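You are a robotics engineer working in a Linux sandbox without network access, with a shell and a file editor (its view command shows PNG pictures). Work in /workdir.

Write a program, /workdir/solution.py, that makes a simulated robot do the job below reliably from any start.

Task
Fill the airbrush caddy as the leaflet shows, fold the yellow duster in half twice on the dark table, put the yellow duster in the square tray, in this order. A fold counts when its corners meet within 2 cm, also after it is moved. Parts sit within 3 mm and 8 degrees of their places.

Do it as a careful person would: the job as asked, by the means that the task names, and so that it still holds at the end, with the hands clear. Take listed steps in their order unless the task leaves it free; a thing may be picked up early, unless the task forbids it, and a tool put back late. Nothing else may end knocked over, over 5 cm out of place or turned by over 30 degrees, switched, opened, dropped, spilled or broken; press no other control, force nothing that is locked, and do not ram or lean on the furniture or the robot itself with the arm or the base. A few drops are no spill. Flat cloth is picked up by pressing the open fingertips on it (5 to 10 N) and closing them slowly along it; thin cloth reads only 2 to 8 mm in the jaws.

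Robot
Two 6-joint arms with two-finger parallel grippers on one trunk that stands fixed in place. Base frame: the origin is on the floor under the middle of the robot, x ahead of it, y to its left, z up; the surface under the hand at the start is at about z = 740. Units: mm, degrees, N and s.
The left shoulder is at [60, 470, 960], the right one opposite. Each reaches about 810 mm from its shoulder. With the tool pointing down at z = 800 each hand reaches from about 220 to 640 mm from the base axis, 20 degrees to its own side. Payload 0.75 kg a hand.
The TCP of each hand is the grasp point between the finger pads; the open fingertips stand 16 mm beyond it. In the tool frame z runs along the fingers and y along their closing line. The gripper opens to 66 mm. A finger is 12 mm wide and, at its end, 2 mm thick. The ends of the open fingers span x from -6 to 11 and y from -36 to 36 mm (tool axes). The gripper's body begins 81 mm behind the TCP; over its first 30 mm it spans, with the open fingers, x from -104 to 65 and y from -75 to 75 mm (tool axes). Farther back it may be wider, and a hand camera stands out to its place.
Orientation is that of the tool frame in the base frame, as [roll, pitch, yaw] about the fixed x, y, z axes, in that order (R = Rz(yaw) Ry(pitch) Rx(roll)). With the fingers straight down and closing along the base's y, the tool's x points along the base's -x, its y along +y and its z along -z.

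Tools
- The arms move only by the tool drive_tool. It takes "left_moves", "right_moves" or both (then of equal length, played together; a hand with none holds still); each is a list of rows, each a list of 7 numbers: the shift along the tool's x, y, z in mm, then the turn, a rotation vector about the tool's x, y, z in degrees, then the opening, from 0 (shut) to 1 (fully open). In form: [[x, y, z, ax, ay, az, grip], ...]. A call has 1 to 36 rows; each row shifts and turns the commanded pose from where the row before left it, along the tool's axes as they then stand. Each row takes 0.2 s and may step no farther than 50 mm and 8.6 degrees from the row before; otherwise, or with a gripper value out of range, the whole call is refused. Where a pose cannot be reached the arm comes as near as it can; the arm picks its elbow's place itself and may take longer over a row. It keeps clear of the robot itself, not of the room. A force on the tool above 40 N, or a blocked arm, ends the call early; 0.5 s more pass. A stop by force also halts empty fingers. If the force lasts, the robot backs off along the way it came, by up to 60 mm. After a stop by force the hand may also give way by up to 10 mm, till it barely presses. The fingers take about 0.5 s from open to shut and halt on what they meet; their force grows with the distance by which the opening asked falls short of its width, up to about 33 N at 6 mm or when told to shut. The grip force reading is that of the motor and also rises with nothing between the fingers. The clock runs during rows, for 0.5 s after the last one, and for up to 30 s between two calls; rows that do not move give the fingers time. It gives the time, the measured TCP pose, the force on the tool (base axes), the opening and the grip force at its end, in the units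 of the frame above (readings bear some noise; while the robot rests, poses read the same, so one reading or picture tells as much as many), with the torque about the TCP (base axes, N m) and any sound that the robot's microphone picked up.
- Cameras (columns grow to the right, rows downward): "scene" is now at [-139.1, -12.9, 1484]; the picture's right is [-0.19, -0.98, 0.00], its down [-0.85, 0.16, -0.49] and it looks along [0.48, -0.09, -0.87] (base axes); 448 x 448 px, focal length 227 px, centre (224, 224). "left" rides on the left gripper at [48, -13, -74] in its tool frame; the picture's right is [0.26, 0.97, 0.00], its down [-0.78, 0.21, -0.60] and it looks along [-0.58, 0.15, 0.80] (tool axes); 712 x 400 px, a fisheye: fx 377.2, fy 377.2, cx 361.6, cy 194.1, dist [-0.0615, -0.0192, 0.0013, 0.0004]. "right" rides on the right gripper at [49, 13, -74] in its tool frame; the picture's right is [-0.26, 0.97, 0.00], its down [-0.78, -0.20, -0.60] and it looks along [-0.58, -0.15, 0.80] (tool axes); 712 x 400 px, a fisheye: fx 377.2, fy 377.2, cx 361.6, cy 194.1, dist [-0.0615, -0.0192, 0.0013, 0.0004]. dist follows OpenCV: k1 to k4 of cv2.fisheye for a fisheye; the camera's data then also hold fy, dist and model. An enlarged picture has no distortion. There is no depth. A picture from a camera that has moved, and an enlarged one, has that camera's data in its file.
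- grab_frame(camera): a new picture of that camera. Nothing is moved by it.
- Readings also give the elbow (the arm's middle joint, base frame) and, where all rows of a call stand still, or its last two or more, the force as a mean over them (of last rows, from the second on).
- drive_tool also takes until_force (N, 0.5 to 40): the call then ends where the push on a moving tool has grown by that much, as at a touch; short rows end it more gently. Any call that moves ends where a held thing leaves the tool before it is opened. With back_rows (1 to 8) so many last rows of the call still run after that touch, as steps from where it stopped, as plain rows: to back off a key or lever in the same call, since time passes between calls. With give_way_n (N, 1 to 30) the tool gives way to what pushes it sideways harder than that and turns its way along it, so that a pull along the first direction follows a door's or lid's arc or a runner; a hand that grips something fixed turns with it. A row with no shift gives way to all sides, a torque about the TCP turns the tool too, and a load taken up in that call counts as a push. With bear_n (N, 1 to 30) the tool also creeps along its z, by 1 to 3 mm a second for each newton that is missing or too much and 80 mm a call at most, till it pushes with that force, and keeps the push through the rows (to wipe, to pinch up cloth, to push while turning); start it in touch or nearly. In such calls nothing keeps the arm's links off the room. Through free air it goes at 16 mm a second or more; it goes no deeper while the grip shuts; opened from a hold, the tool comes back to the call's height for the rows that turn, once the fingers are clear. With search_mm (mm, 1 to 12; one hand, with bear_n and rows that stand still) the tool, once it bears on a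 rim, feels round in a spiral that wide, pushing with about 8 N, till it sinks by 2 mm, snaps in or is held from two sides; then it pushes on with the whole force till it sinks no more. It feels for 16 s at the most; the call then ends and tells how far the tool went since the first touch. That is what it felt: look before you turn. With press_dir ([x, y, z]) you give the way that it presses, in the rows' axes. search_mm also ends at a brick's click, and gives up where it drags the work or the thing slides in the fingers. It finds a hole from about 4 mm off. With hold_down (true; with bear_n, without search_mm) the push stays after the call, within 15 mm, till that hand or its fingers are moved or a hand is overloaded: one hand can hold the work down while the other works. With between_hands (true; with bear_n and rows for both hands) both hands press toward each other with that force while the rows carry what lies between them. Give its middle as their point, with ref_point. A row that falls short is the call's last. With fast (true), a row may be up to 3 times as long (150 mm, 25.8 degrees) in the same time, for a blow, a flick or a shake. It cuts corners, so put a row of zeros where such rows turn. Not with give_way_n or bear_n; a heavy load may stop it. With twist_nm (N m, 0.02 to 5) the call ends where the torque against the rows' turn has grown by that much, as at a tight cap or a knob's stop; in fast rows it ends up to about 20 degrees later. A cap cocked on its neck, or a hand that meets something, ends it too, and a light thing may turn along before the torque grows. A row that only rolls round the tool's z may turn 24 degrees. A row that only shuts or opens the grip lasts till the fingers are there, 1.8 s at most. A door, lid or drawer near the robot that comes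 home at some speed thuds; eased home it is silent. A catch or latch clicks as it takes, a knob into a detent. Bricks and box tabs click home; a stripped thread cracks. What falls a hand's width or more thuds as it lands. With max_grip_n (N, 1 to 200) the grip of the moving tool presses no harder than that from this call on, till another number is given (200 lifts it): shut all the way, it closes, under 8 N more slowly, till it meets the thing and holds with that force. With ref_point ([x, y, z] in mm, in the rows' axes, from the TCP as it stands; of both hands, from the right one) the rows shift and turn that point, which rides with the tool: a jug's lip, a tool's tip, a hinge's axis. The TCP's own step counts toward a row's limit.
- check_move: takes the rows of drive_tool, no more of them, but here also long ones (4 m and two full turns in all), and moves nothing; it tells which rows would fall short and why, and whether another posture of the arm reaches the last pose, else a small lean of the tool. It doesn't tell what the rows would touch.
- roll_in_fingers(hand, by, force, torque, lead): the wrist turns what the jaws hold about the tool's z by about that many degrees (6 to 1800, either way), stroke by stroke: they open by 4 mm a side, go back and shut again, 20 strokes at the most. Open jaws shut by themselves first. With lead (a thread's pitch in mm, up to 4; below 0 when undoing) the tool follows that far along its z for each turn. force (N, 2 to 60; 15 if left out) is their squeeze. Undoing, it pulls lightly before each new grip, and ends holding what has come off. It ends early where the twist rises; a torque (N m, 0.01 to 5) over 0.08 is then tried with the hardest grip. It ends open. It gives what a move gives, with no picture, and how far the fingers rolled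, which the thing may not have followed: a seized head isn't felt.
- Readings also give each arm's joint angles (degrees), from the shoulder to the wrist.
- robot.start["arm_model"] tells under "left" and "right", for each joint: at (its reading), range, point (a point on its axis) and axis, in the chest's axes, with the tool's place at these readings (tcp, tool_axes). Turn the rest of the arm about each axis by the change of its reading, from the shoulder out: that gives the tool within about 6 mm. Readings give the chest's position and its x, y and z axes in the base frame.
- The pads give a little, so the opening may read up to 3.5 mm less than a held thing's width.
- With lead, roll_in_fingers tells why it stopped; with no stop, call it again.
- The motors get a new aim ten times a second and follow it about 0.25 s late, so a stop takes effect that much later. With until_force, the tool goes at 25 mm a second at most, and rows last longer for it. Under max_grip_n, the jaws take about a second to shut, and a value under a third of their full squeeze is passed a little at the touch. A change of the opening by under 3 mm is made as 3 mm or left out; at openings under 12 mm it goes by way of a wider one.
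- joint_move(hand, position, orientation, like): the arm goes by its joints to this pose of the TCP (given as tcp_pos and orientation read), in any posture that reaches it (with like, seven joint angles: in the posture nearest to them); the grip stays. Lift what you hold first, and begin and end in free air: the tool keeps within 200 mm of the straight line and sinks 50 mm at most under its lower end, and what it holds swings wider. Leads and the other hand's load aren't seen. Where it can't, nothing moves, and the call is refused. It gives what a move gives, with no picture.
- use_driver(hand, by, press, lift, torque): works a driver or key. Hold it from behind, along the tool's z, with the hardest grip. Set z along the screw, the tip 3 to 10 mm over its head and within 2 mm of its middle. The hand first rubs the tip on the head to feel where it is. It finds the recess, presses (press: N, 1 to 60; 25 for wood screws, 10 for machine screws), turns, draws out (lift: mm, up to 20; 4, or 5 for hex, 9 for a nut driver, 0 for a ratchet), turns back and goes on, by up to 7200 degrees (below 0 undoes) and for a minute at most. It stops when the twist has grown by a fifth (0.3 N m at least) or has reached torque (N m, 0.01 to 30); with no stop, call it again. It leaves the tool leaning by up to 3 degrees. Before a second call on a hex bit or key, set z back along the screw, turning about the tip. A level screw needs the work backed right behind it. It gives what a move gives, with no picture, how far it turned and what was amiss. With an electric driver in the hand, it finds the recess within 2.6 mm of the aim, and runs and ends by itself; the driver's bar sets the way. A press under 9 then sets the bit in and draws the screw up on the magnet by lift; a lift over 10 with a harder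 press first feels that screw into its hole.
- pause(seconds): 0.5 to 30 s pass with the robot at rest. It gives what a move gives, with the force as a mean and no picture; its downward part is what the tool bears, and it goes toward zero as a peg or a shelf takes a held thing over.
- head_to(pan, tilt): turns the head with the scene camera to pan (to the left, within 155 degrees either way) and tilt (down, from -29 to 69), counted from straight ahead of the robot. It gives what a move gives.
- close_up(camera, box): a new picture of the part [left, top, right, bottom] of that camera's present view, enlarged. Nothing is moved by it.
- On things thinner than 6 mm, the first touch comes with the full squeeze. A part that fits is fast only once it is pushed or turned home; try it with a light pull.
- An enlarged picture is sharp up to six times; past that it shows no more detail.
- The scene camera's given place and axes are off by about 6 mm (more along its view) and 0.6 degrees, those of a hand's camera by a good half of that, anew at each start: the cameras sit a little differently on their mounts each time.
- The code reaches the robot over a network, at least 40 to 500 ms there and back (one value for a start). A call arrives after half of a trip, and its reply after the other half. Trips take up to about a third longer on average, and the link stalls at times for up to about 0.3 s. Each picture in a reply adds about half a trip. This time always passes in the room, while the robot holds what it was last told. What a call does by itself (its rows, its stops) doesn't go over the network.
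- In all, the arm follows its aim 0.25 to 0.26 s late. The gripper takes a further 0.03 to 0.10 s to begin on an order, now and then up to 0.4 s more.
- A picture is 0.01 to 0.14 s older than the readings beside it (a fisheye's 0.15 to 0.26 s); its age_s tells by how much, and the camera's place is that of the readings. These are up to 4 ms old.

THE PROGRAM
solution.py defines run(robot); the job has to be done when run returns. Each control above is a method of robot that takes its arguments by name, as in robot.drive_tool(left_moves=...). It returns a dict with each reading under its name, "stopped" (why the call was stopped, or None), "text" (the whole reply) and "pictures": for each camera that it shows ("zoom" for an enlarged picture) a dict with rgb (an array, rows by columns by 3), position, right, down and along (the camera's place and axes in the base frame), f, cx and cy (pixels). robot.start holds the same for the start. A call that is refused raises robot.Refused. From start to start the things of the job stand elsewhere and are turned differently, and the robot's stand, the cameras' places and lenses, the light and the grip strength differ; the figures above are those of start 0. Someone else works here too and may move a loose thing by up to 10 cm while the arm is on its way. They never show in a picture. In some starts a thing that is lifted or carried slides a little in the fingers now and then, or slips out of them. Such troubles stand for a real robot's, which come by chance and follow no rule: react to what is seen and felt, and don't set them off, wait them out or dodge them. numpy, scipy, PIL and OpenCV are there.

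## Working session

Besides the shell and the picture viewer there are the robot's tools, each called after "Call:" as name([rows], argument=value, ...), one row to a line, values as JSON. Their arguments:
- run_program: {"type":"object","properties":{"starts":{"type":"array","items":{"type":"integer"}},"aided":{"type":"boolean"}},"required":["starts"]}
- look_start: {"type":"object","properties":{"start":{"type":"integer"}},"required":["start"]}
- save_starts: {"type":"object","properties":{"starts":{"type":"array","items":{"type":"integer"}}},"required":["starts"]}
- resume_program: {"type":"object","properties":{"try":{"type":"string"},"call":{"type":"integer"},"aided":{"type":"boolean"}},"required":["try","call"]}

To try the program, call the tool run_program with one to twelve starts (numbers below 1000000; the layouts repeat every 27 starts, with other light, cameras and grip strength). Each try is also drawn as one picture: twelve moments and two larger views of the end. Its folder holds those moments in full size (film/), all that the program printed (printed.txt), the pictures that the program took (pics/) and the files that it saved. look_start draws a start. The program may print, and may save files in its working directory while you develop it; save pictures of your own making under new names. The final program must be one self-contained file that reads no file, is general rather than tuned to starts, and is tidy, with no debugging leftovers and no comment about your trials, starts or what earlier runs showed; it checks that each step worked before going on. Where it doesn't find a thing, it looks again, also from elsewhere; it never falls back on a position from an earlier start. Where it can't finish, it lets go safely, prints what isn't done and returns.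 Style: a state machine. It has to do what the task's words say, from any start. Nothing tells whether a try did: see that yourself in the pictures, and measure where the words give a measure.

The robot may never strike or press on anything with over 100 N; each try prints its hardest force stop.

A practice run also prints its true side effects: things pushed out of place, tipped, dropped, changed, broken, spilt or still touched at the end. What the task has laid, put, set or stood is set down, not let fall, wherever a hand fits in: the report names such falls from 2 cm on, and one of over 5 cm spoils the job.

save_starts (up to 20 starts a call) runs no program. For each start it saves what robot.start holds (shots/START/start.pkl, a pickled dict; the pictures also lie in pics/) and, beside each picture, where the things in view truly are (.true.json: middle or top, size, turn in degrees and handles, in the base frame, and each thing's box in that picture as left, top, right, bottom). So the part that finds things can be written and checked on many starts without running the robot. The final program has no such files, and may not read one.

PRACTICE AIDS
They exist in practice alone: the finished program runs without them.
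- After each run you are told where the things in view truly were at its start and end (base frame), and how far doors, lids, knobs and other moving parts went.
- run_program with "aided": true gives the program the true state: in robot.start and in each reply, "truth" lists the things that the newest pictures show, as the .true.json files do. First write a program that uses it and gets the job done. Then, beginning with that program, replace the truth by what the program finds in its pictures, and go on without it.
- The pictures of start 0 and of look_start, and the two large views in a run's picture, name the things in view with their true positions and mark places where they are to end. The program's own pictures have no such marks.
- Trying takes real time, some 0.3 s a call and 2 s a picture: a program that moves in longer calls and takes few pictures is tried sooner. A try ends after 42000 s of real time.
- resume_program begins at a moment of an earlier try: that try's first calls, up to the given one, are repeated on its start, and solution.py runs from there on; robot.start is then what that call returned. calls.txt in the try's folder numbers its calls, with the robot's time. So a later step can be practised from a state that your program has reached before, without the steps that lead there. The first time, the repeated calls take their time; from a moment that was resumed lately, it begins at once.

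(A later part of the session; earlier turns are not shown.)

View /workdir/dev/a.png

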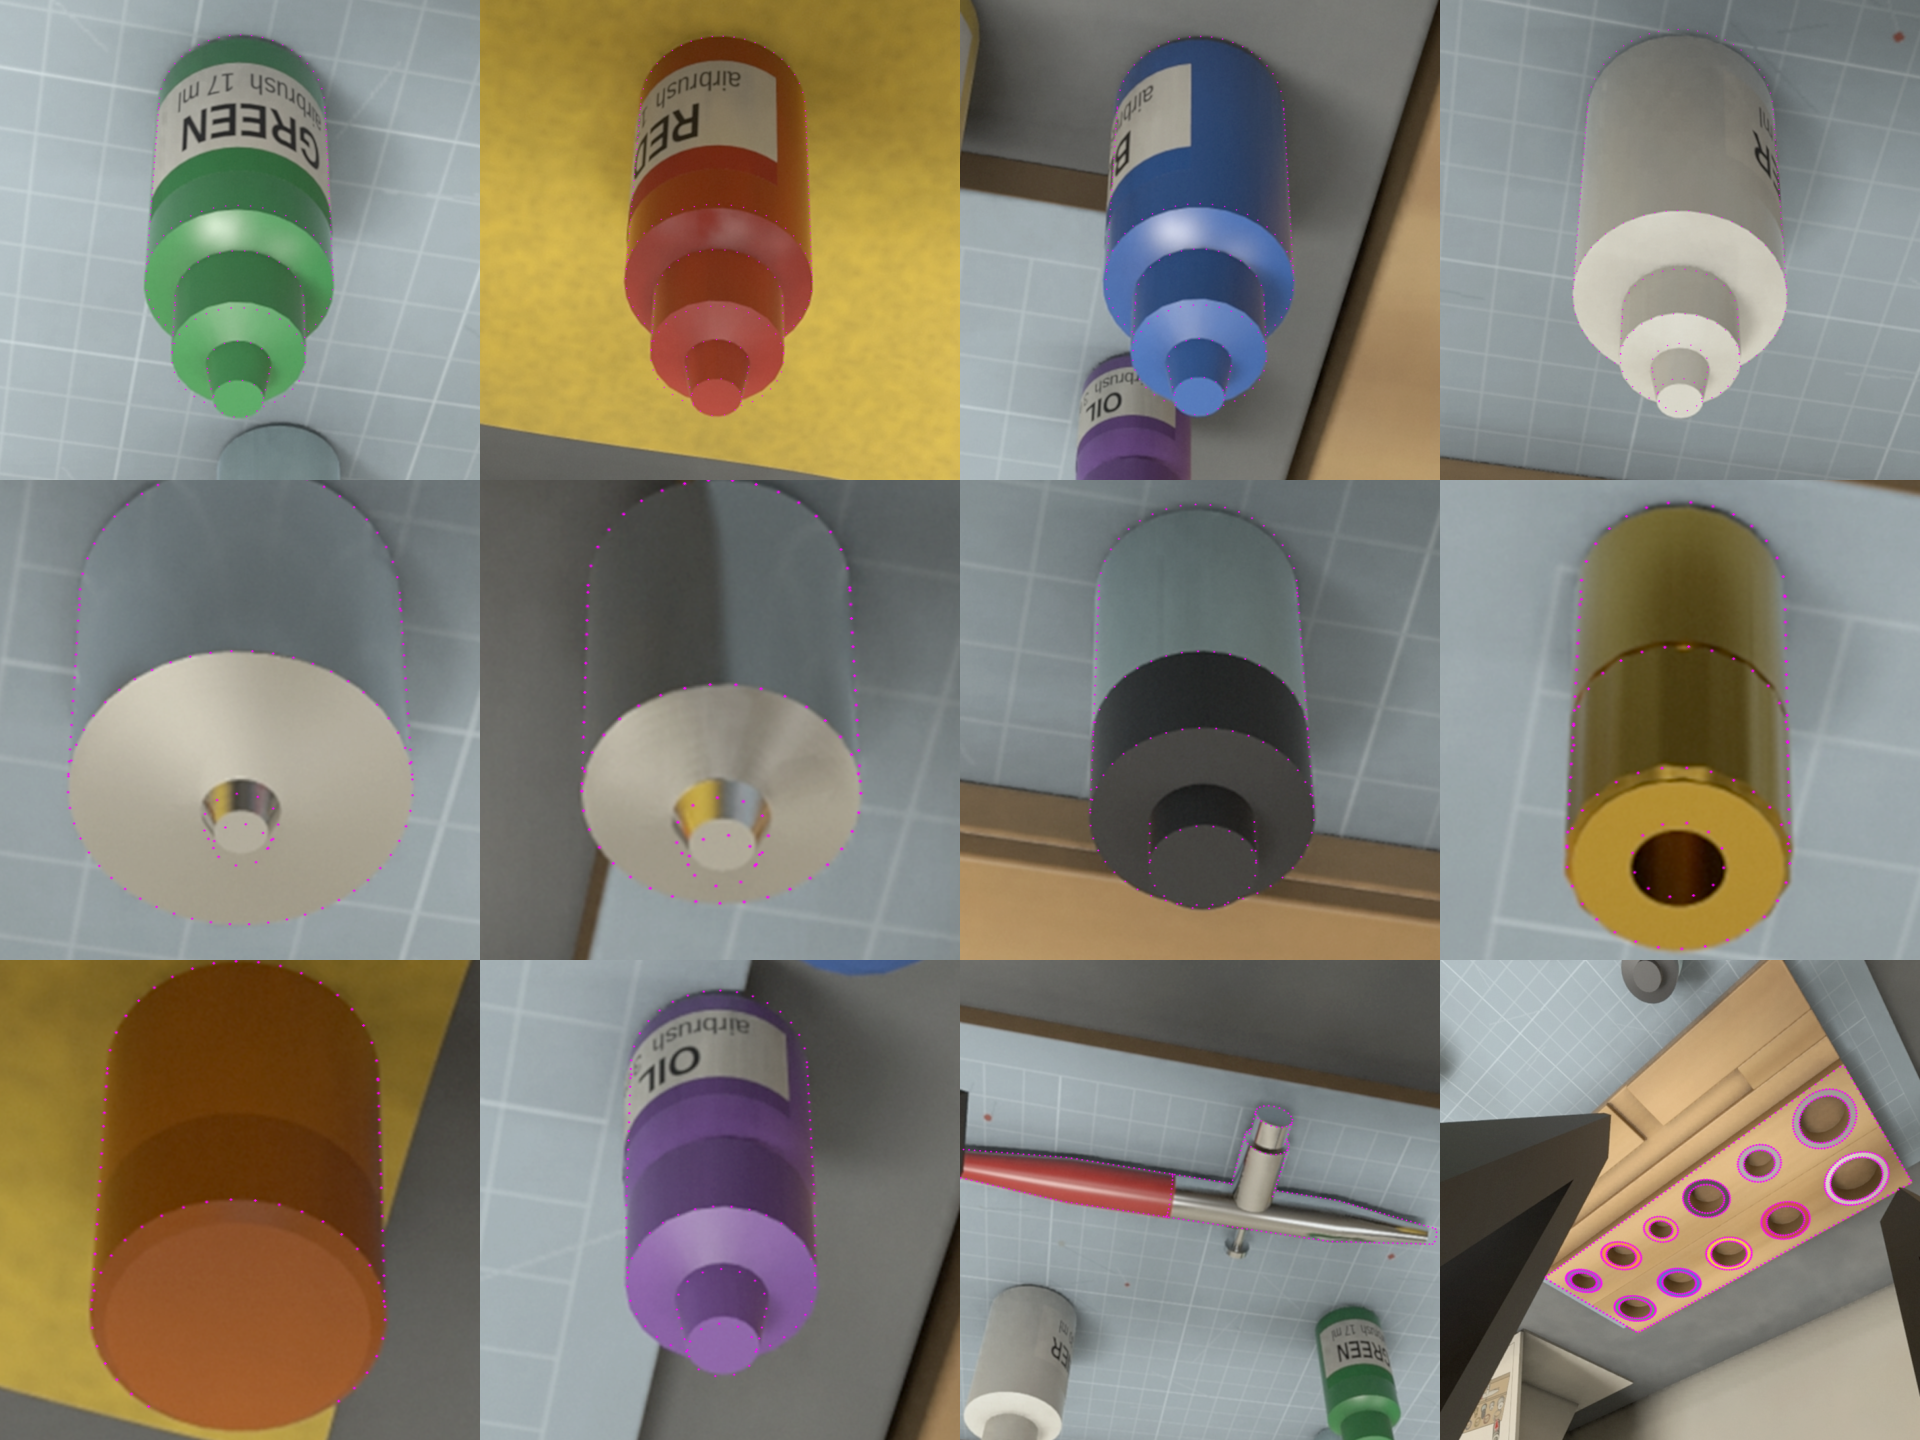

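```bash
cd /workdir && ls -la . src dev runs && cat src/10_geometry.py src/20_shapes.py
```

```text
.:
total 44
drwxr-xr-x  8 agent agent 4096 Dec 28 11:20 .
drwxr-xr-x 22 root  root  4096 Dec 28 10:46 ..
drwxr-xr-x  2 agent agent 4096 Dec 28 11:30 dev
drwxr-xr-x  2 agent agent 4096 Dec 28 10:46 pics
drwxr-xr-x 12 agent agent 4096 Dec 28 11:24 runs
drwxr-xr-x 29 agent agent 4096 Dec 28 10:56 shots
-rw-r--r--  1 agent agent 6342 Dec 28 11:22 solution.py
drwxr-xr-x  2 agent agent 4096 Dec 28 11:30 src
drwxr-xr-x  3 agent agent 4096 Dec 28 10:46 start0

dev:
total 71868
drwxr-xr-x 2 agent agent     4096 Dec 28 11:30 .
drwxr-xr-x 8 agent agent     4096 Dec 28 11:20 ..
-rw-r--r-- 1 agent agent  2788447 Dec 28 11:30 a.png
-rw-r--r-- 1 agent agent      539 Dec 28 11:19 an1.py
-rw-r--r-- 1 agent agent      699 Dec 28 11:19 an2.py
-rw-r--r-- 1 agent agent     2971 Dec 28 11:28 an3.py
-rw-r--r-- 1 agent agent     1333 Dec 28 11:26 an4.py
-rw-r--r-- 1 agent agent     1414 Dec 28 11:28 an5.py
-rw-r--r-- 1 agent agent     1886 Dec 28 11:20 ba.pkl
-rw-r--r-- 1 agent agent     3784 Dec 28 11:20 ba.py
-rw-r--r-- 1 agent agent     3872 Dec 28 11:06 base.py
-rw-r--r-- 1 agent agent     1436 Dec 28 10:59 e1.py
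-rw-r--r-- 1 agent agent      463 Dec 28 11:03 e2.py
-rw-r--r-- 1 agent agent     1502 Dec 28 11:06 e3.py
-rw-r--r-- 1 agent agent      863 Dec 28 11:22 e4.py
-rw-r--r-- 1 agent agent     1607 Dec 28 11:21 kin.py
-rw-r--r-- 1 agent agent     1197 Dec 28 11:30 lib.py
-rw-r--r-- 1 agent agent  3193969 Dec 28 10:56 m0.png
-rw-r--r-- 1 agent agent  3309156 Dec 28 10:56 m1.png
-rw-r--r-- 1 agent agent  3355871 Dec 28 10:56 m2.png
-rw-r--r-- 1 agent agent      306 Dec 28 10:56 mont.py
-rw-r--r-- 1 agent agent      664 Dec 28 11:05 mos.py
-rw-r--r-- 1 agent agent 60856105 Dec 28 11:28 partviews.pkl
-rw-r--r-- 1 agent agent      986 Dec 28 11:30 prof.py
-rw-r--r-- 1 agent agent      519 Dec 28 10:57 sum.py

runs:
total 48
drwxr-xr-x 12 agent agent 4096 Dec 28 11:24 .
drwxr-xr-x  8 agent agent 4096 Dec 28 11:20 ..
drwxr-xr-x  4 agent agent 4096 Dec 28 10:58 003_start0
drwxr-xr-x  4 agent agent 4096 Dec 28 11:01 004_start0
drwxr-xr-x  4 agent agent 4096 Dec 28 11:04 005_start17
drwxr-xr-x  4 agent agent 4096 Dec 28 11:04 005_start22
drwxr-xr-x  4 agent agent 4096 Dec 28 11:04 005_start6
drwxr-xr-x  4 agent agent 4096 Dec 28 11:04 005_start8
drwxr-xr-x  4 agent agent 4096 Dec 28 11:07 006_start12
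drwxr-xr-x  4 agent agent 4096 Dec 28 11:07 006_start13
drwxr-xr-x  4 agent agent 4096 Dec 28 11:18 006_start18
drwxr-xr-x  4 agent agent 4096 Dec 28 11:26 007_start25

src:
total 36
drwxr-xr-x 2 agent agent  4096 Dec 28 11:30 .
drwxr-xr-x 8 agent agent  4096 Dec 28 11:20 ..
-rw-r--r-- 1 agent agent  2584 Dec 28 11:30 10_geometry.py
-rw-r--r-- 1 agent agent 11221 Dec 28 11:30 20_shapes.py
-rw-r--r-- 1 agent agent 11275 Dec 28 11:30 30_vision.py
"""Fill the airbrush caddy, fold the duster twice and lay it in the tray.

Units are mm and degrees. A pose is a 4x4 matrix. A twist is a shift and a
rotation vector, in world axes, about the origin of the pose it applies to.
The world is the robot's base frame as the levelled scene camera sees it.
"""
import itertools

import cv2
import numpy as np
from scipy.spatial.transform import Rotation

cv2.setNumThreads(1)

X, Y, Z = np.eye(3)
RAD = np.pi / 180


# ---------------------------------------------------------------- geometry

def norm(v):
    return np.linalg.norm(v, axis=-1)


def unit(v):
    v = np.asarray(v, float)
    return v / np.maximum(norm(v), 1e-9)[..., None]


def turn(vector):
    return cv2.Rodrigues(np.asarray(vector, float) * RAD)[0]


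def turn_of(matrix):
    return Rotation.from_matrix(matrix).as_rotvec() / RAD


def angle(a, b):
    return np.arccos(np.clip(unit(a) @ unit(b), -1, 1)) / RAD


def bearing(v):
    return np.arctan2(v[1], v[0]) / RAD


def towards(heading):
    return np.array([np.cos(heading * RAD), np.sin(heading * RAD), 0.0])


def wrap(degrees):
    return (degrees + 180) % 360 - 180


def pose(rotation=None, position=(0, 0, 0)):
    T = np.eye(4)
    if rotation is not None:
        T[:3, :3] = rotation
    T[:3, 3] = position
    return T


def inverse(T):
    return pose(T[:3, :3].T, -T[:3, :3].T @ T[:3, 3])


def carry(T, points):
    return np.asarray(points) @ T[:3, :3].T + T[:3, 3]


def shifted(T, shift):
    return pose(T[:3, :3], T[:3, 3] + shift)


def twisted(T, twist):
    return pose(turn(twist[3:]) @ T[:3, :3], T[:3, 3] + twist[:3])


def twist_between(A, B):
    return np.r_[B[:3, 3] - A[:3, 3], turn_of(B[:3, :3] @ A[:3, :3].T)]


def lever(arm):
    """The matrix that restates a twist about a point `arm` away."""
    M = np.eye(6)
    M[:3, 3:] = np.cross(np.eye(3), arm).T * RAD
    return M


def swing(a, b):
    """The shortest rotation that takes direction a to direction b."""
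    axis = np.cross(a, b)
    if norm(axis) < 1e-6:
        axis = np.cross(a, X if abs(unit(a)[0]) < 0.7 else Y)
    return turn(unit(axis) * angle(a, b))


def spread(shift, tilt, axes=None):
    """Covariance of a twist from standard deviations along the given axes."""
    B = np.diag(np.r_[np.ones(3) * shift, np.ones(3) * tilt])
    if axes is not None:
        B = np.kron(np.eye(2), axes) @ B
    return B @ B.T


def pointing(heading, lean=0.0):
    """Tool axes: fingers down, then leaning towards a heading, camera behind."""
    return turn(Z * heading) @ turn(-Y * lean) @ np.diag([-1.0, 1.0, -1.0])


# ------------------------------------------------------------------ shapes
# A shape gives its signed distance, the edges and the coloured surface that
# an eye may see, and a sphere (middle, reach) that holds it.

TABLE_Z = 740.0
BOARD_Z = 750.0


def ring_points(radius, height, step, least=8):
    a = np.linspace(0, 2 * np.pi, max(least, int(2 * np.pi * radius / step)), endpoint=False)
    out = np.c_[np.cos(a), np.sin(a), 0 * a]
    return out * radius + Z * height, np.cross(Z, out)


def line_points(a, b, step):
    a, b = np.array(a, float), np.array(b, float)
    count = max(1, int(round(norm(b - a) / step)))
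    along = (np.arange(count)[:, None] + 0.5) / count
    return a + along * (b - a), np.tile(unit(b - a), (count, 1))


def joined(pieces):
    return tuple(np.concatenate(column) for column in zip(*pieces))


def box_distance(points, low, high):
    out = np.maximum(np.array(low) - points, points - np.array(high))
    return norm(np.maximum(out, 0)) + np.minimum(out.max(-1), 0)


class Round:
    """A body of revolution about z. Each profile row holds a radius, a height
    and the material from there to the next row."""

    def __init__(self, profile, faint=()):
        self.r = np.array([row[0] for row in profile], float)
        self.z = np.array([row[1] for row in profile], float)
        self.materials = [row[2] for row in profile[:-1]]
        self.rims = [i for i in range(len(profile)) if self.r[i] > 0 and i not in faint]
        self.radius, self.height = self.r.max(), self.z.max()
        self.middle = Z * (self.z.min() + self.height) / 2
        self.reach = np.hypot(self.radius, np.ptp(self.z) / 2)

    def distance(self, points):
        z = points[..., 2]
        side = np.hypot(points[..., 0], points[..., 1]) - np.interp(z, self.z[1:-1], self.r[1:-1])
        end = np.maximum(self.z[0] - z, z - self.height)
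        return np.hypot(np.maximum(side, 0), np.maximum(end, 0)) + np.minimum(np.maximum(side, end), 0)

    def edges(self, eye, step):
        pieces = [ring_points(self.r[i], self.z[i], step) for i in self.rims]
        for r0, z0, r1, z1 in zip(self.r, self.z, self.r[1:], self.z[1:]):
            if z1 - z0 < 2.5:
                continue
            cosine = (r0 + (eye[2] - z0) * (r1 - r0) / (z1 - z0)) / max(np.hypot(*eye[:2]), 1e-6)
            if abs(cosine) < 1:
                for side in (1, -1):
                    out = towards(bearing(eye) + side * np.arccos(cosine) / RAD)
                    pieces.append(line_points(out * r0 + Z * z0, out * r1 + Z * z1, step))
        return joined(pieces)

    def surface(self, step, eye=None):
        points, materials = [], []
        for r0, z0, r1, z1, material in zip(self.r, self.z, self.r[1:], self.z[1:], self.materials):
            for r, _, z in line_points((r0, 0, z0), (r1, 0, z1), step)[0]:
                ring = ring_points(r, z, step, least=3)[0]
                if eye is not None:
                    normal = unit(unit(ring * (1, 1, 0)) * (z1 - z0) - Z * (r1 - r0))
                    ring = ring[(normal * unit(eye - ring)).sum(1) > 0.35]
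                points.append(ring)
                materials += [material] * len(ring)
        return np.concatenate(points), np.array(materials)


class Compound:
    """Several shapes, each at its own pose."""

    def __init__(self, members, middle, reach):
        self.members = [(shape, T, inverse(T)) for shape, T in members]
        self.middle, self.reach = np.array(middle, float), reach

    def distance(self, points):
        return np.min([shape.distance(carry(back, points)) for shape, _, back in self.members], 0)

    def edges(self, eye, step):
        pieces = []
        for shape, T, back in self.members:
            points, tangents = shape.edges(carry(back, eye), step)
            pieces.append((carry(T, points), tangents @ T[:3, :3].T))
        return joined(pieces)

    def surface(self, step, eye=None):
        pieces = []
        for shape, T, back in self.members:
            points, materials = shape.surface(step, None if eye is None else carry(back, eye))
            pieces.append((carry(T, points), materials))
        return joined(pieces)


class Block:
    """A box whose edges are those of its top."""

    def __init__(self, low, high):
        self.low, self.high = np.array(low, float), np.array(high, float)
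        self.middle, self.reach = (self.low + self.high) / 2, norm(self.high - self.low) / 2

    def distance(self, points):
        return box_distance(points, self.low, self.high)

    def edges(self, eye, step):
        (x0, y0, _), (x1, y1, z) = self.low, self.high
        corners = [(x0, y0, z), (x1, y0, z), (x1, y1, z), (x0, y1, z), (x0, y0, z)]
        return joined([line_points(a, b, 2 * step) for a, b in zip(corners, corners[1:])])


def bottle(colour):
    return Round([(0, 0, colour), (11.8, 0, colour), (11.8, 7, colour + ' label'), (11.8, 28, colour),
                  (11.8, 40, colour), (8, 44, colour), (8, 55, colour), (3.8, 56, colour),
                  (2.9, 62, colour), (0, 62, None)], faint=(2, 3))


def cup(radius, height):
    return Round([(0, 0, 'steel'), (radius, 0, 'mirror'), (radius, height - 6, 'steel'),
                  (2.8, height - 2.5, 'mirror'), (2, height, 'steel'), (0, height, None)])


# The airbrush lies along its x axis, nose first; its air valve points along y.
BARREL = Round([(0, -75, 'red'), (3.6, -75, 'red'), (6.4, -40, 'red'), (6.4, -9.5, 'mirror'),
                (6.4, 42, 'mirror'), (2.5, 75, 'mirror'), (0, 75, None)], faint=(2, 4))
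VALVE = Round([(0, 3, 'mirror'), (6.4, 3, 'mirror'), (6.4, 24, 'mirror'), (5.2, 24, 'mirror'),
               (5.2, 32, 'mirror'), (0, 32, None)], faint=(1, 3))
VALVE_X = 14.5
AIRBRUSH = Compound([(BARREL, pose(turn(Y * 90))), (VALVE, pose(turn(-X * 90), X * VALVE_X))], (0, 0, 0), 76)

# The round parts in the leaflet's order: shape, ring colour, and the place and
# radius of the hole on the caddy (x away from its front, y to the left).
KIT = {
    'moisture trap': (Round([(0, 0, 'teal'), (10.3, 0, 'teal'), (10.3, 26, 'black'), (10.3, 38, 'black'),
                             (4.8, 38, 'black'), (4.8, 45, 'black'), (0, 45, None)], faint=(4,)),
                      'black', (4, 15.2), 10.9),
    'small colour cup': (cup(8.5, 27), 'grey', (4, 55.2), 8.95),
    'large colour cup': (cup(13, 30), 'grey', (4, 98.2), 13.45),
    'needle oil bottle': (Round([(0, 0, 'purple'), (8.3, 0, 'purple'), (8.3, 3, 'purple label'),
                                 (8.3, 16, 'purple'), (8.3, 23, 'purple'), (8, 33, 'purple'),
                                 (3.8, 36, 'purple'), (2.8, 42, 'purple'), (0, 42, None)], faint=(2, 3, 4)),
                          'purple', (4, -101.8), 8.9),
    'nozzle pot': (Round([(0, 0, 'orange'), (9.4, 0, 'orange'), (9.4, 17, 'orange'), (9.4, 26.5, 'orange'),
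                          (8.5, 28, 'orange'), (0, 28, None)], faint=(2, 4)),
                   'orange', (4, -61.8), 9.9),
    'brass hose coupler': (Round([(0, 0, 'brass'), (7, 0, 'brass'), (7, 17, 'brass'), (7, 30, 'brass'),
                                  (2.9, 30, 'bore'), (0, 30, None)]),
                           'brass', (4, -23.8), 7.45),
    'cleaner bottle': (Round([(0, 0, 'white'), (15, 0, 'white'), (15, 48, 'white'), (8, 51.5, 'white'),
                              (8, 61, 'white'), (3.8, 62, 'white'), (2.9, 68, 'white'), (0, 68, None)]),
                       'white', (49.8, 94.2), 15.55),
    'green paint bottle': (bottle('green'), 'green', (49.8, -97.8), 12.3),
    'blue paint bottle': (bottle('blue'), 'blue', (49.8, -50.8), 12.3),
    'yellow paint bottle': (bottle('yellow'), 'yellow', (49.8, -3.8), 12.3),
    'red paint bottle': (bottle('red'), 'red', (49.8, 43.2), 12.3),
}


class Caddy:
    """The caddy, with its origin under its middle at the height of the board."""
    TOP, SHELF, FLOOR = 21.0, 11.0, 5.0
    STEP_X, RING_WIDTH = -16.0, 3.5
    LOW, HIGH = np.array([-73.0, -120.0, 0.0]), np.array([73.0, 120.0, TOP])
    GROOVE = pose(turn(Z * 90), (-40.0, 0.0, 11.5))
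    middle, reach = Z * 10, 141

    def __init__(self):
        self.rack = Block((self.STEP_X, *self.LOW[1:]), self.HIGH)
        self.shelf = Block(self.LOW, (self.STEP_X, self.HIGH[1], self.SHELF))

    def distance(self, points):
        return np.minimum(self.rack.distance(points), self.shelf.distance(points))

    def edges(self, eye, step):
        pieces = [self.rack.edges(eye, step)]
        for _, _, (x, y), radius in KIT.values():
            for r in (radius, radius + self.RING_WIDTH):
                points, tangents = ring_points(r, self.TOP, step)
                pieces.append((points + (x, y, 0), tangents))
        return joined(pieces)


CADDY = Caddy()
BOARD = Block((-170, -150, -10), (170, 150, 0))
BOARD_FROM_CADDY = pose(position=(-91, 0, 0))


class Fingers:
    """Both fingers at one opening, in the tool frame."""
    TIP = 16.0
    DEPTHS = np.array([0, 58, 64, 76, 85, 97.0])
    BACK = np.array([-2, -26, -28, -31, -22, -22.0])
    FRONT = np.array([9, 21, 29, 32, 22, 22.0])
    middle, reach = -Z * 33, 85

    def __init__(self, opening):
        self.half = opening / 2

    def section(self, depth):
        """Spans in x and in |y| at a depth behind the fingertips."""
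        return (np.interp(depth, self.DEPTHS, self.BACK), np.interp(depth, self.DEPTHS, self.FRONT),
                self.half + 0.095 * depth, self.half + np.minimum(2 + 0.47 * depth, 27))

    def distance(self, points):
        x, y, depth = points[..., 0], abs(points[..., 1]), self.TIP - points[..., 2]
        back, front, inner, outer = self.section(np.clip(depth, 0, None))
        return np.max([back - x, x - front, inner - y, y - outer, -depth], 0)

    def points(self):
        out = []
        for depth in (0, 5, 10, 16, 23, 30, 38, 46, 55, 64, 76, 88):
            back, front, inner, outer = self.section(depth)
            for x in np.linspace(back, front, 3 + int(depth > 20) * 2):
                out += [(x, side * y, self.TIP - depth) for side in (1, -1) for y in (inner, outer)]
        return np.array(out)


def hand_points(side):
    """Points on the rail, the hand camera, the mount opposite it and the wrist."""
    rail = [(x, y, -81) for x in (-22, -7, 7, 22) for y in np.linspace(-76, 76, 11)]
    plate = [(x, y, -107) for x in (-36, 36) for y in np.linspace(-76, 76, 11)]
    camera = [(x, y - 15 * side, z) for x, z in ((42, -83), (48, -74), (57, -70), (63, -78), (68, -87))
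              for y in (-10, 0, 10)]
    mount = [(x, y, z) for x, z in ((-37, -86), (-60, -112), (-74, -106), (-87, -100), (-100, -94), (-114, -118))
             for y in (-21, -7, 7, 21)]
    wrist = [(x, y, z) for x in (-30, 30) for y in (-30, 0, 30) for z in (-135, -170, -205)]
    return np.array(rail + plate + camera + mount + wrist, float)


class Thing:
    """A shape at a pose."""

    def __init__(self, name, shape, T):
        self.name, self.shape, self.T = name, shape, T

    def at(self, T):
        return Thing(self.name, self.shape, T)

    @property
    def middle(self):
        return carry(self.T, self.shape.middle)

    def distance(self, points):
        return self.shape.distance(carry(inverse(self.T), points))
```

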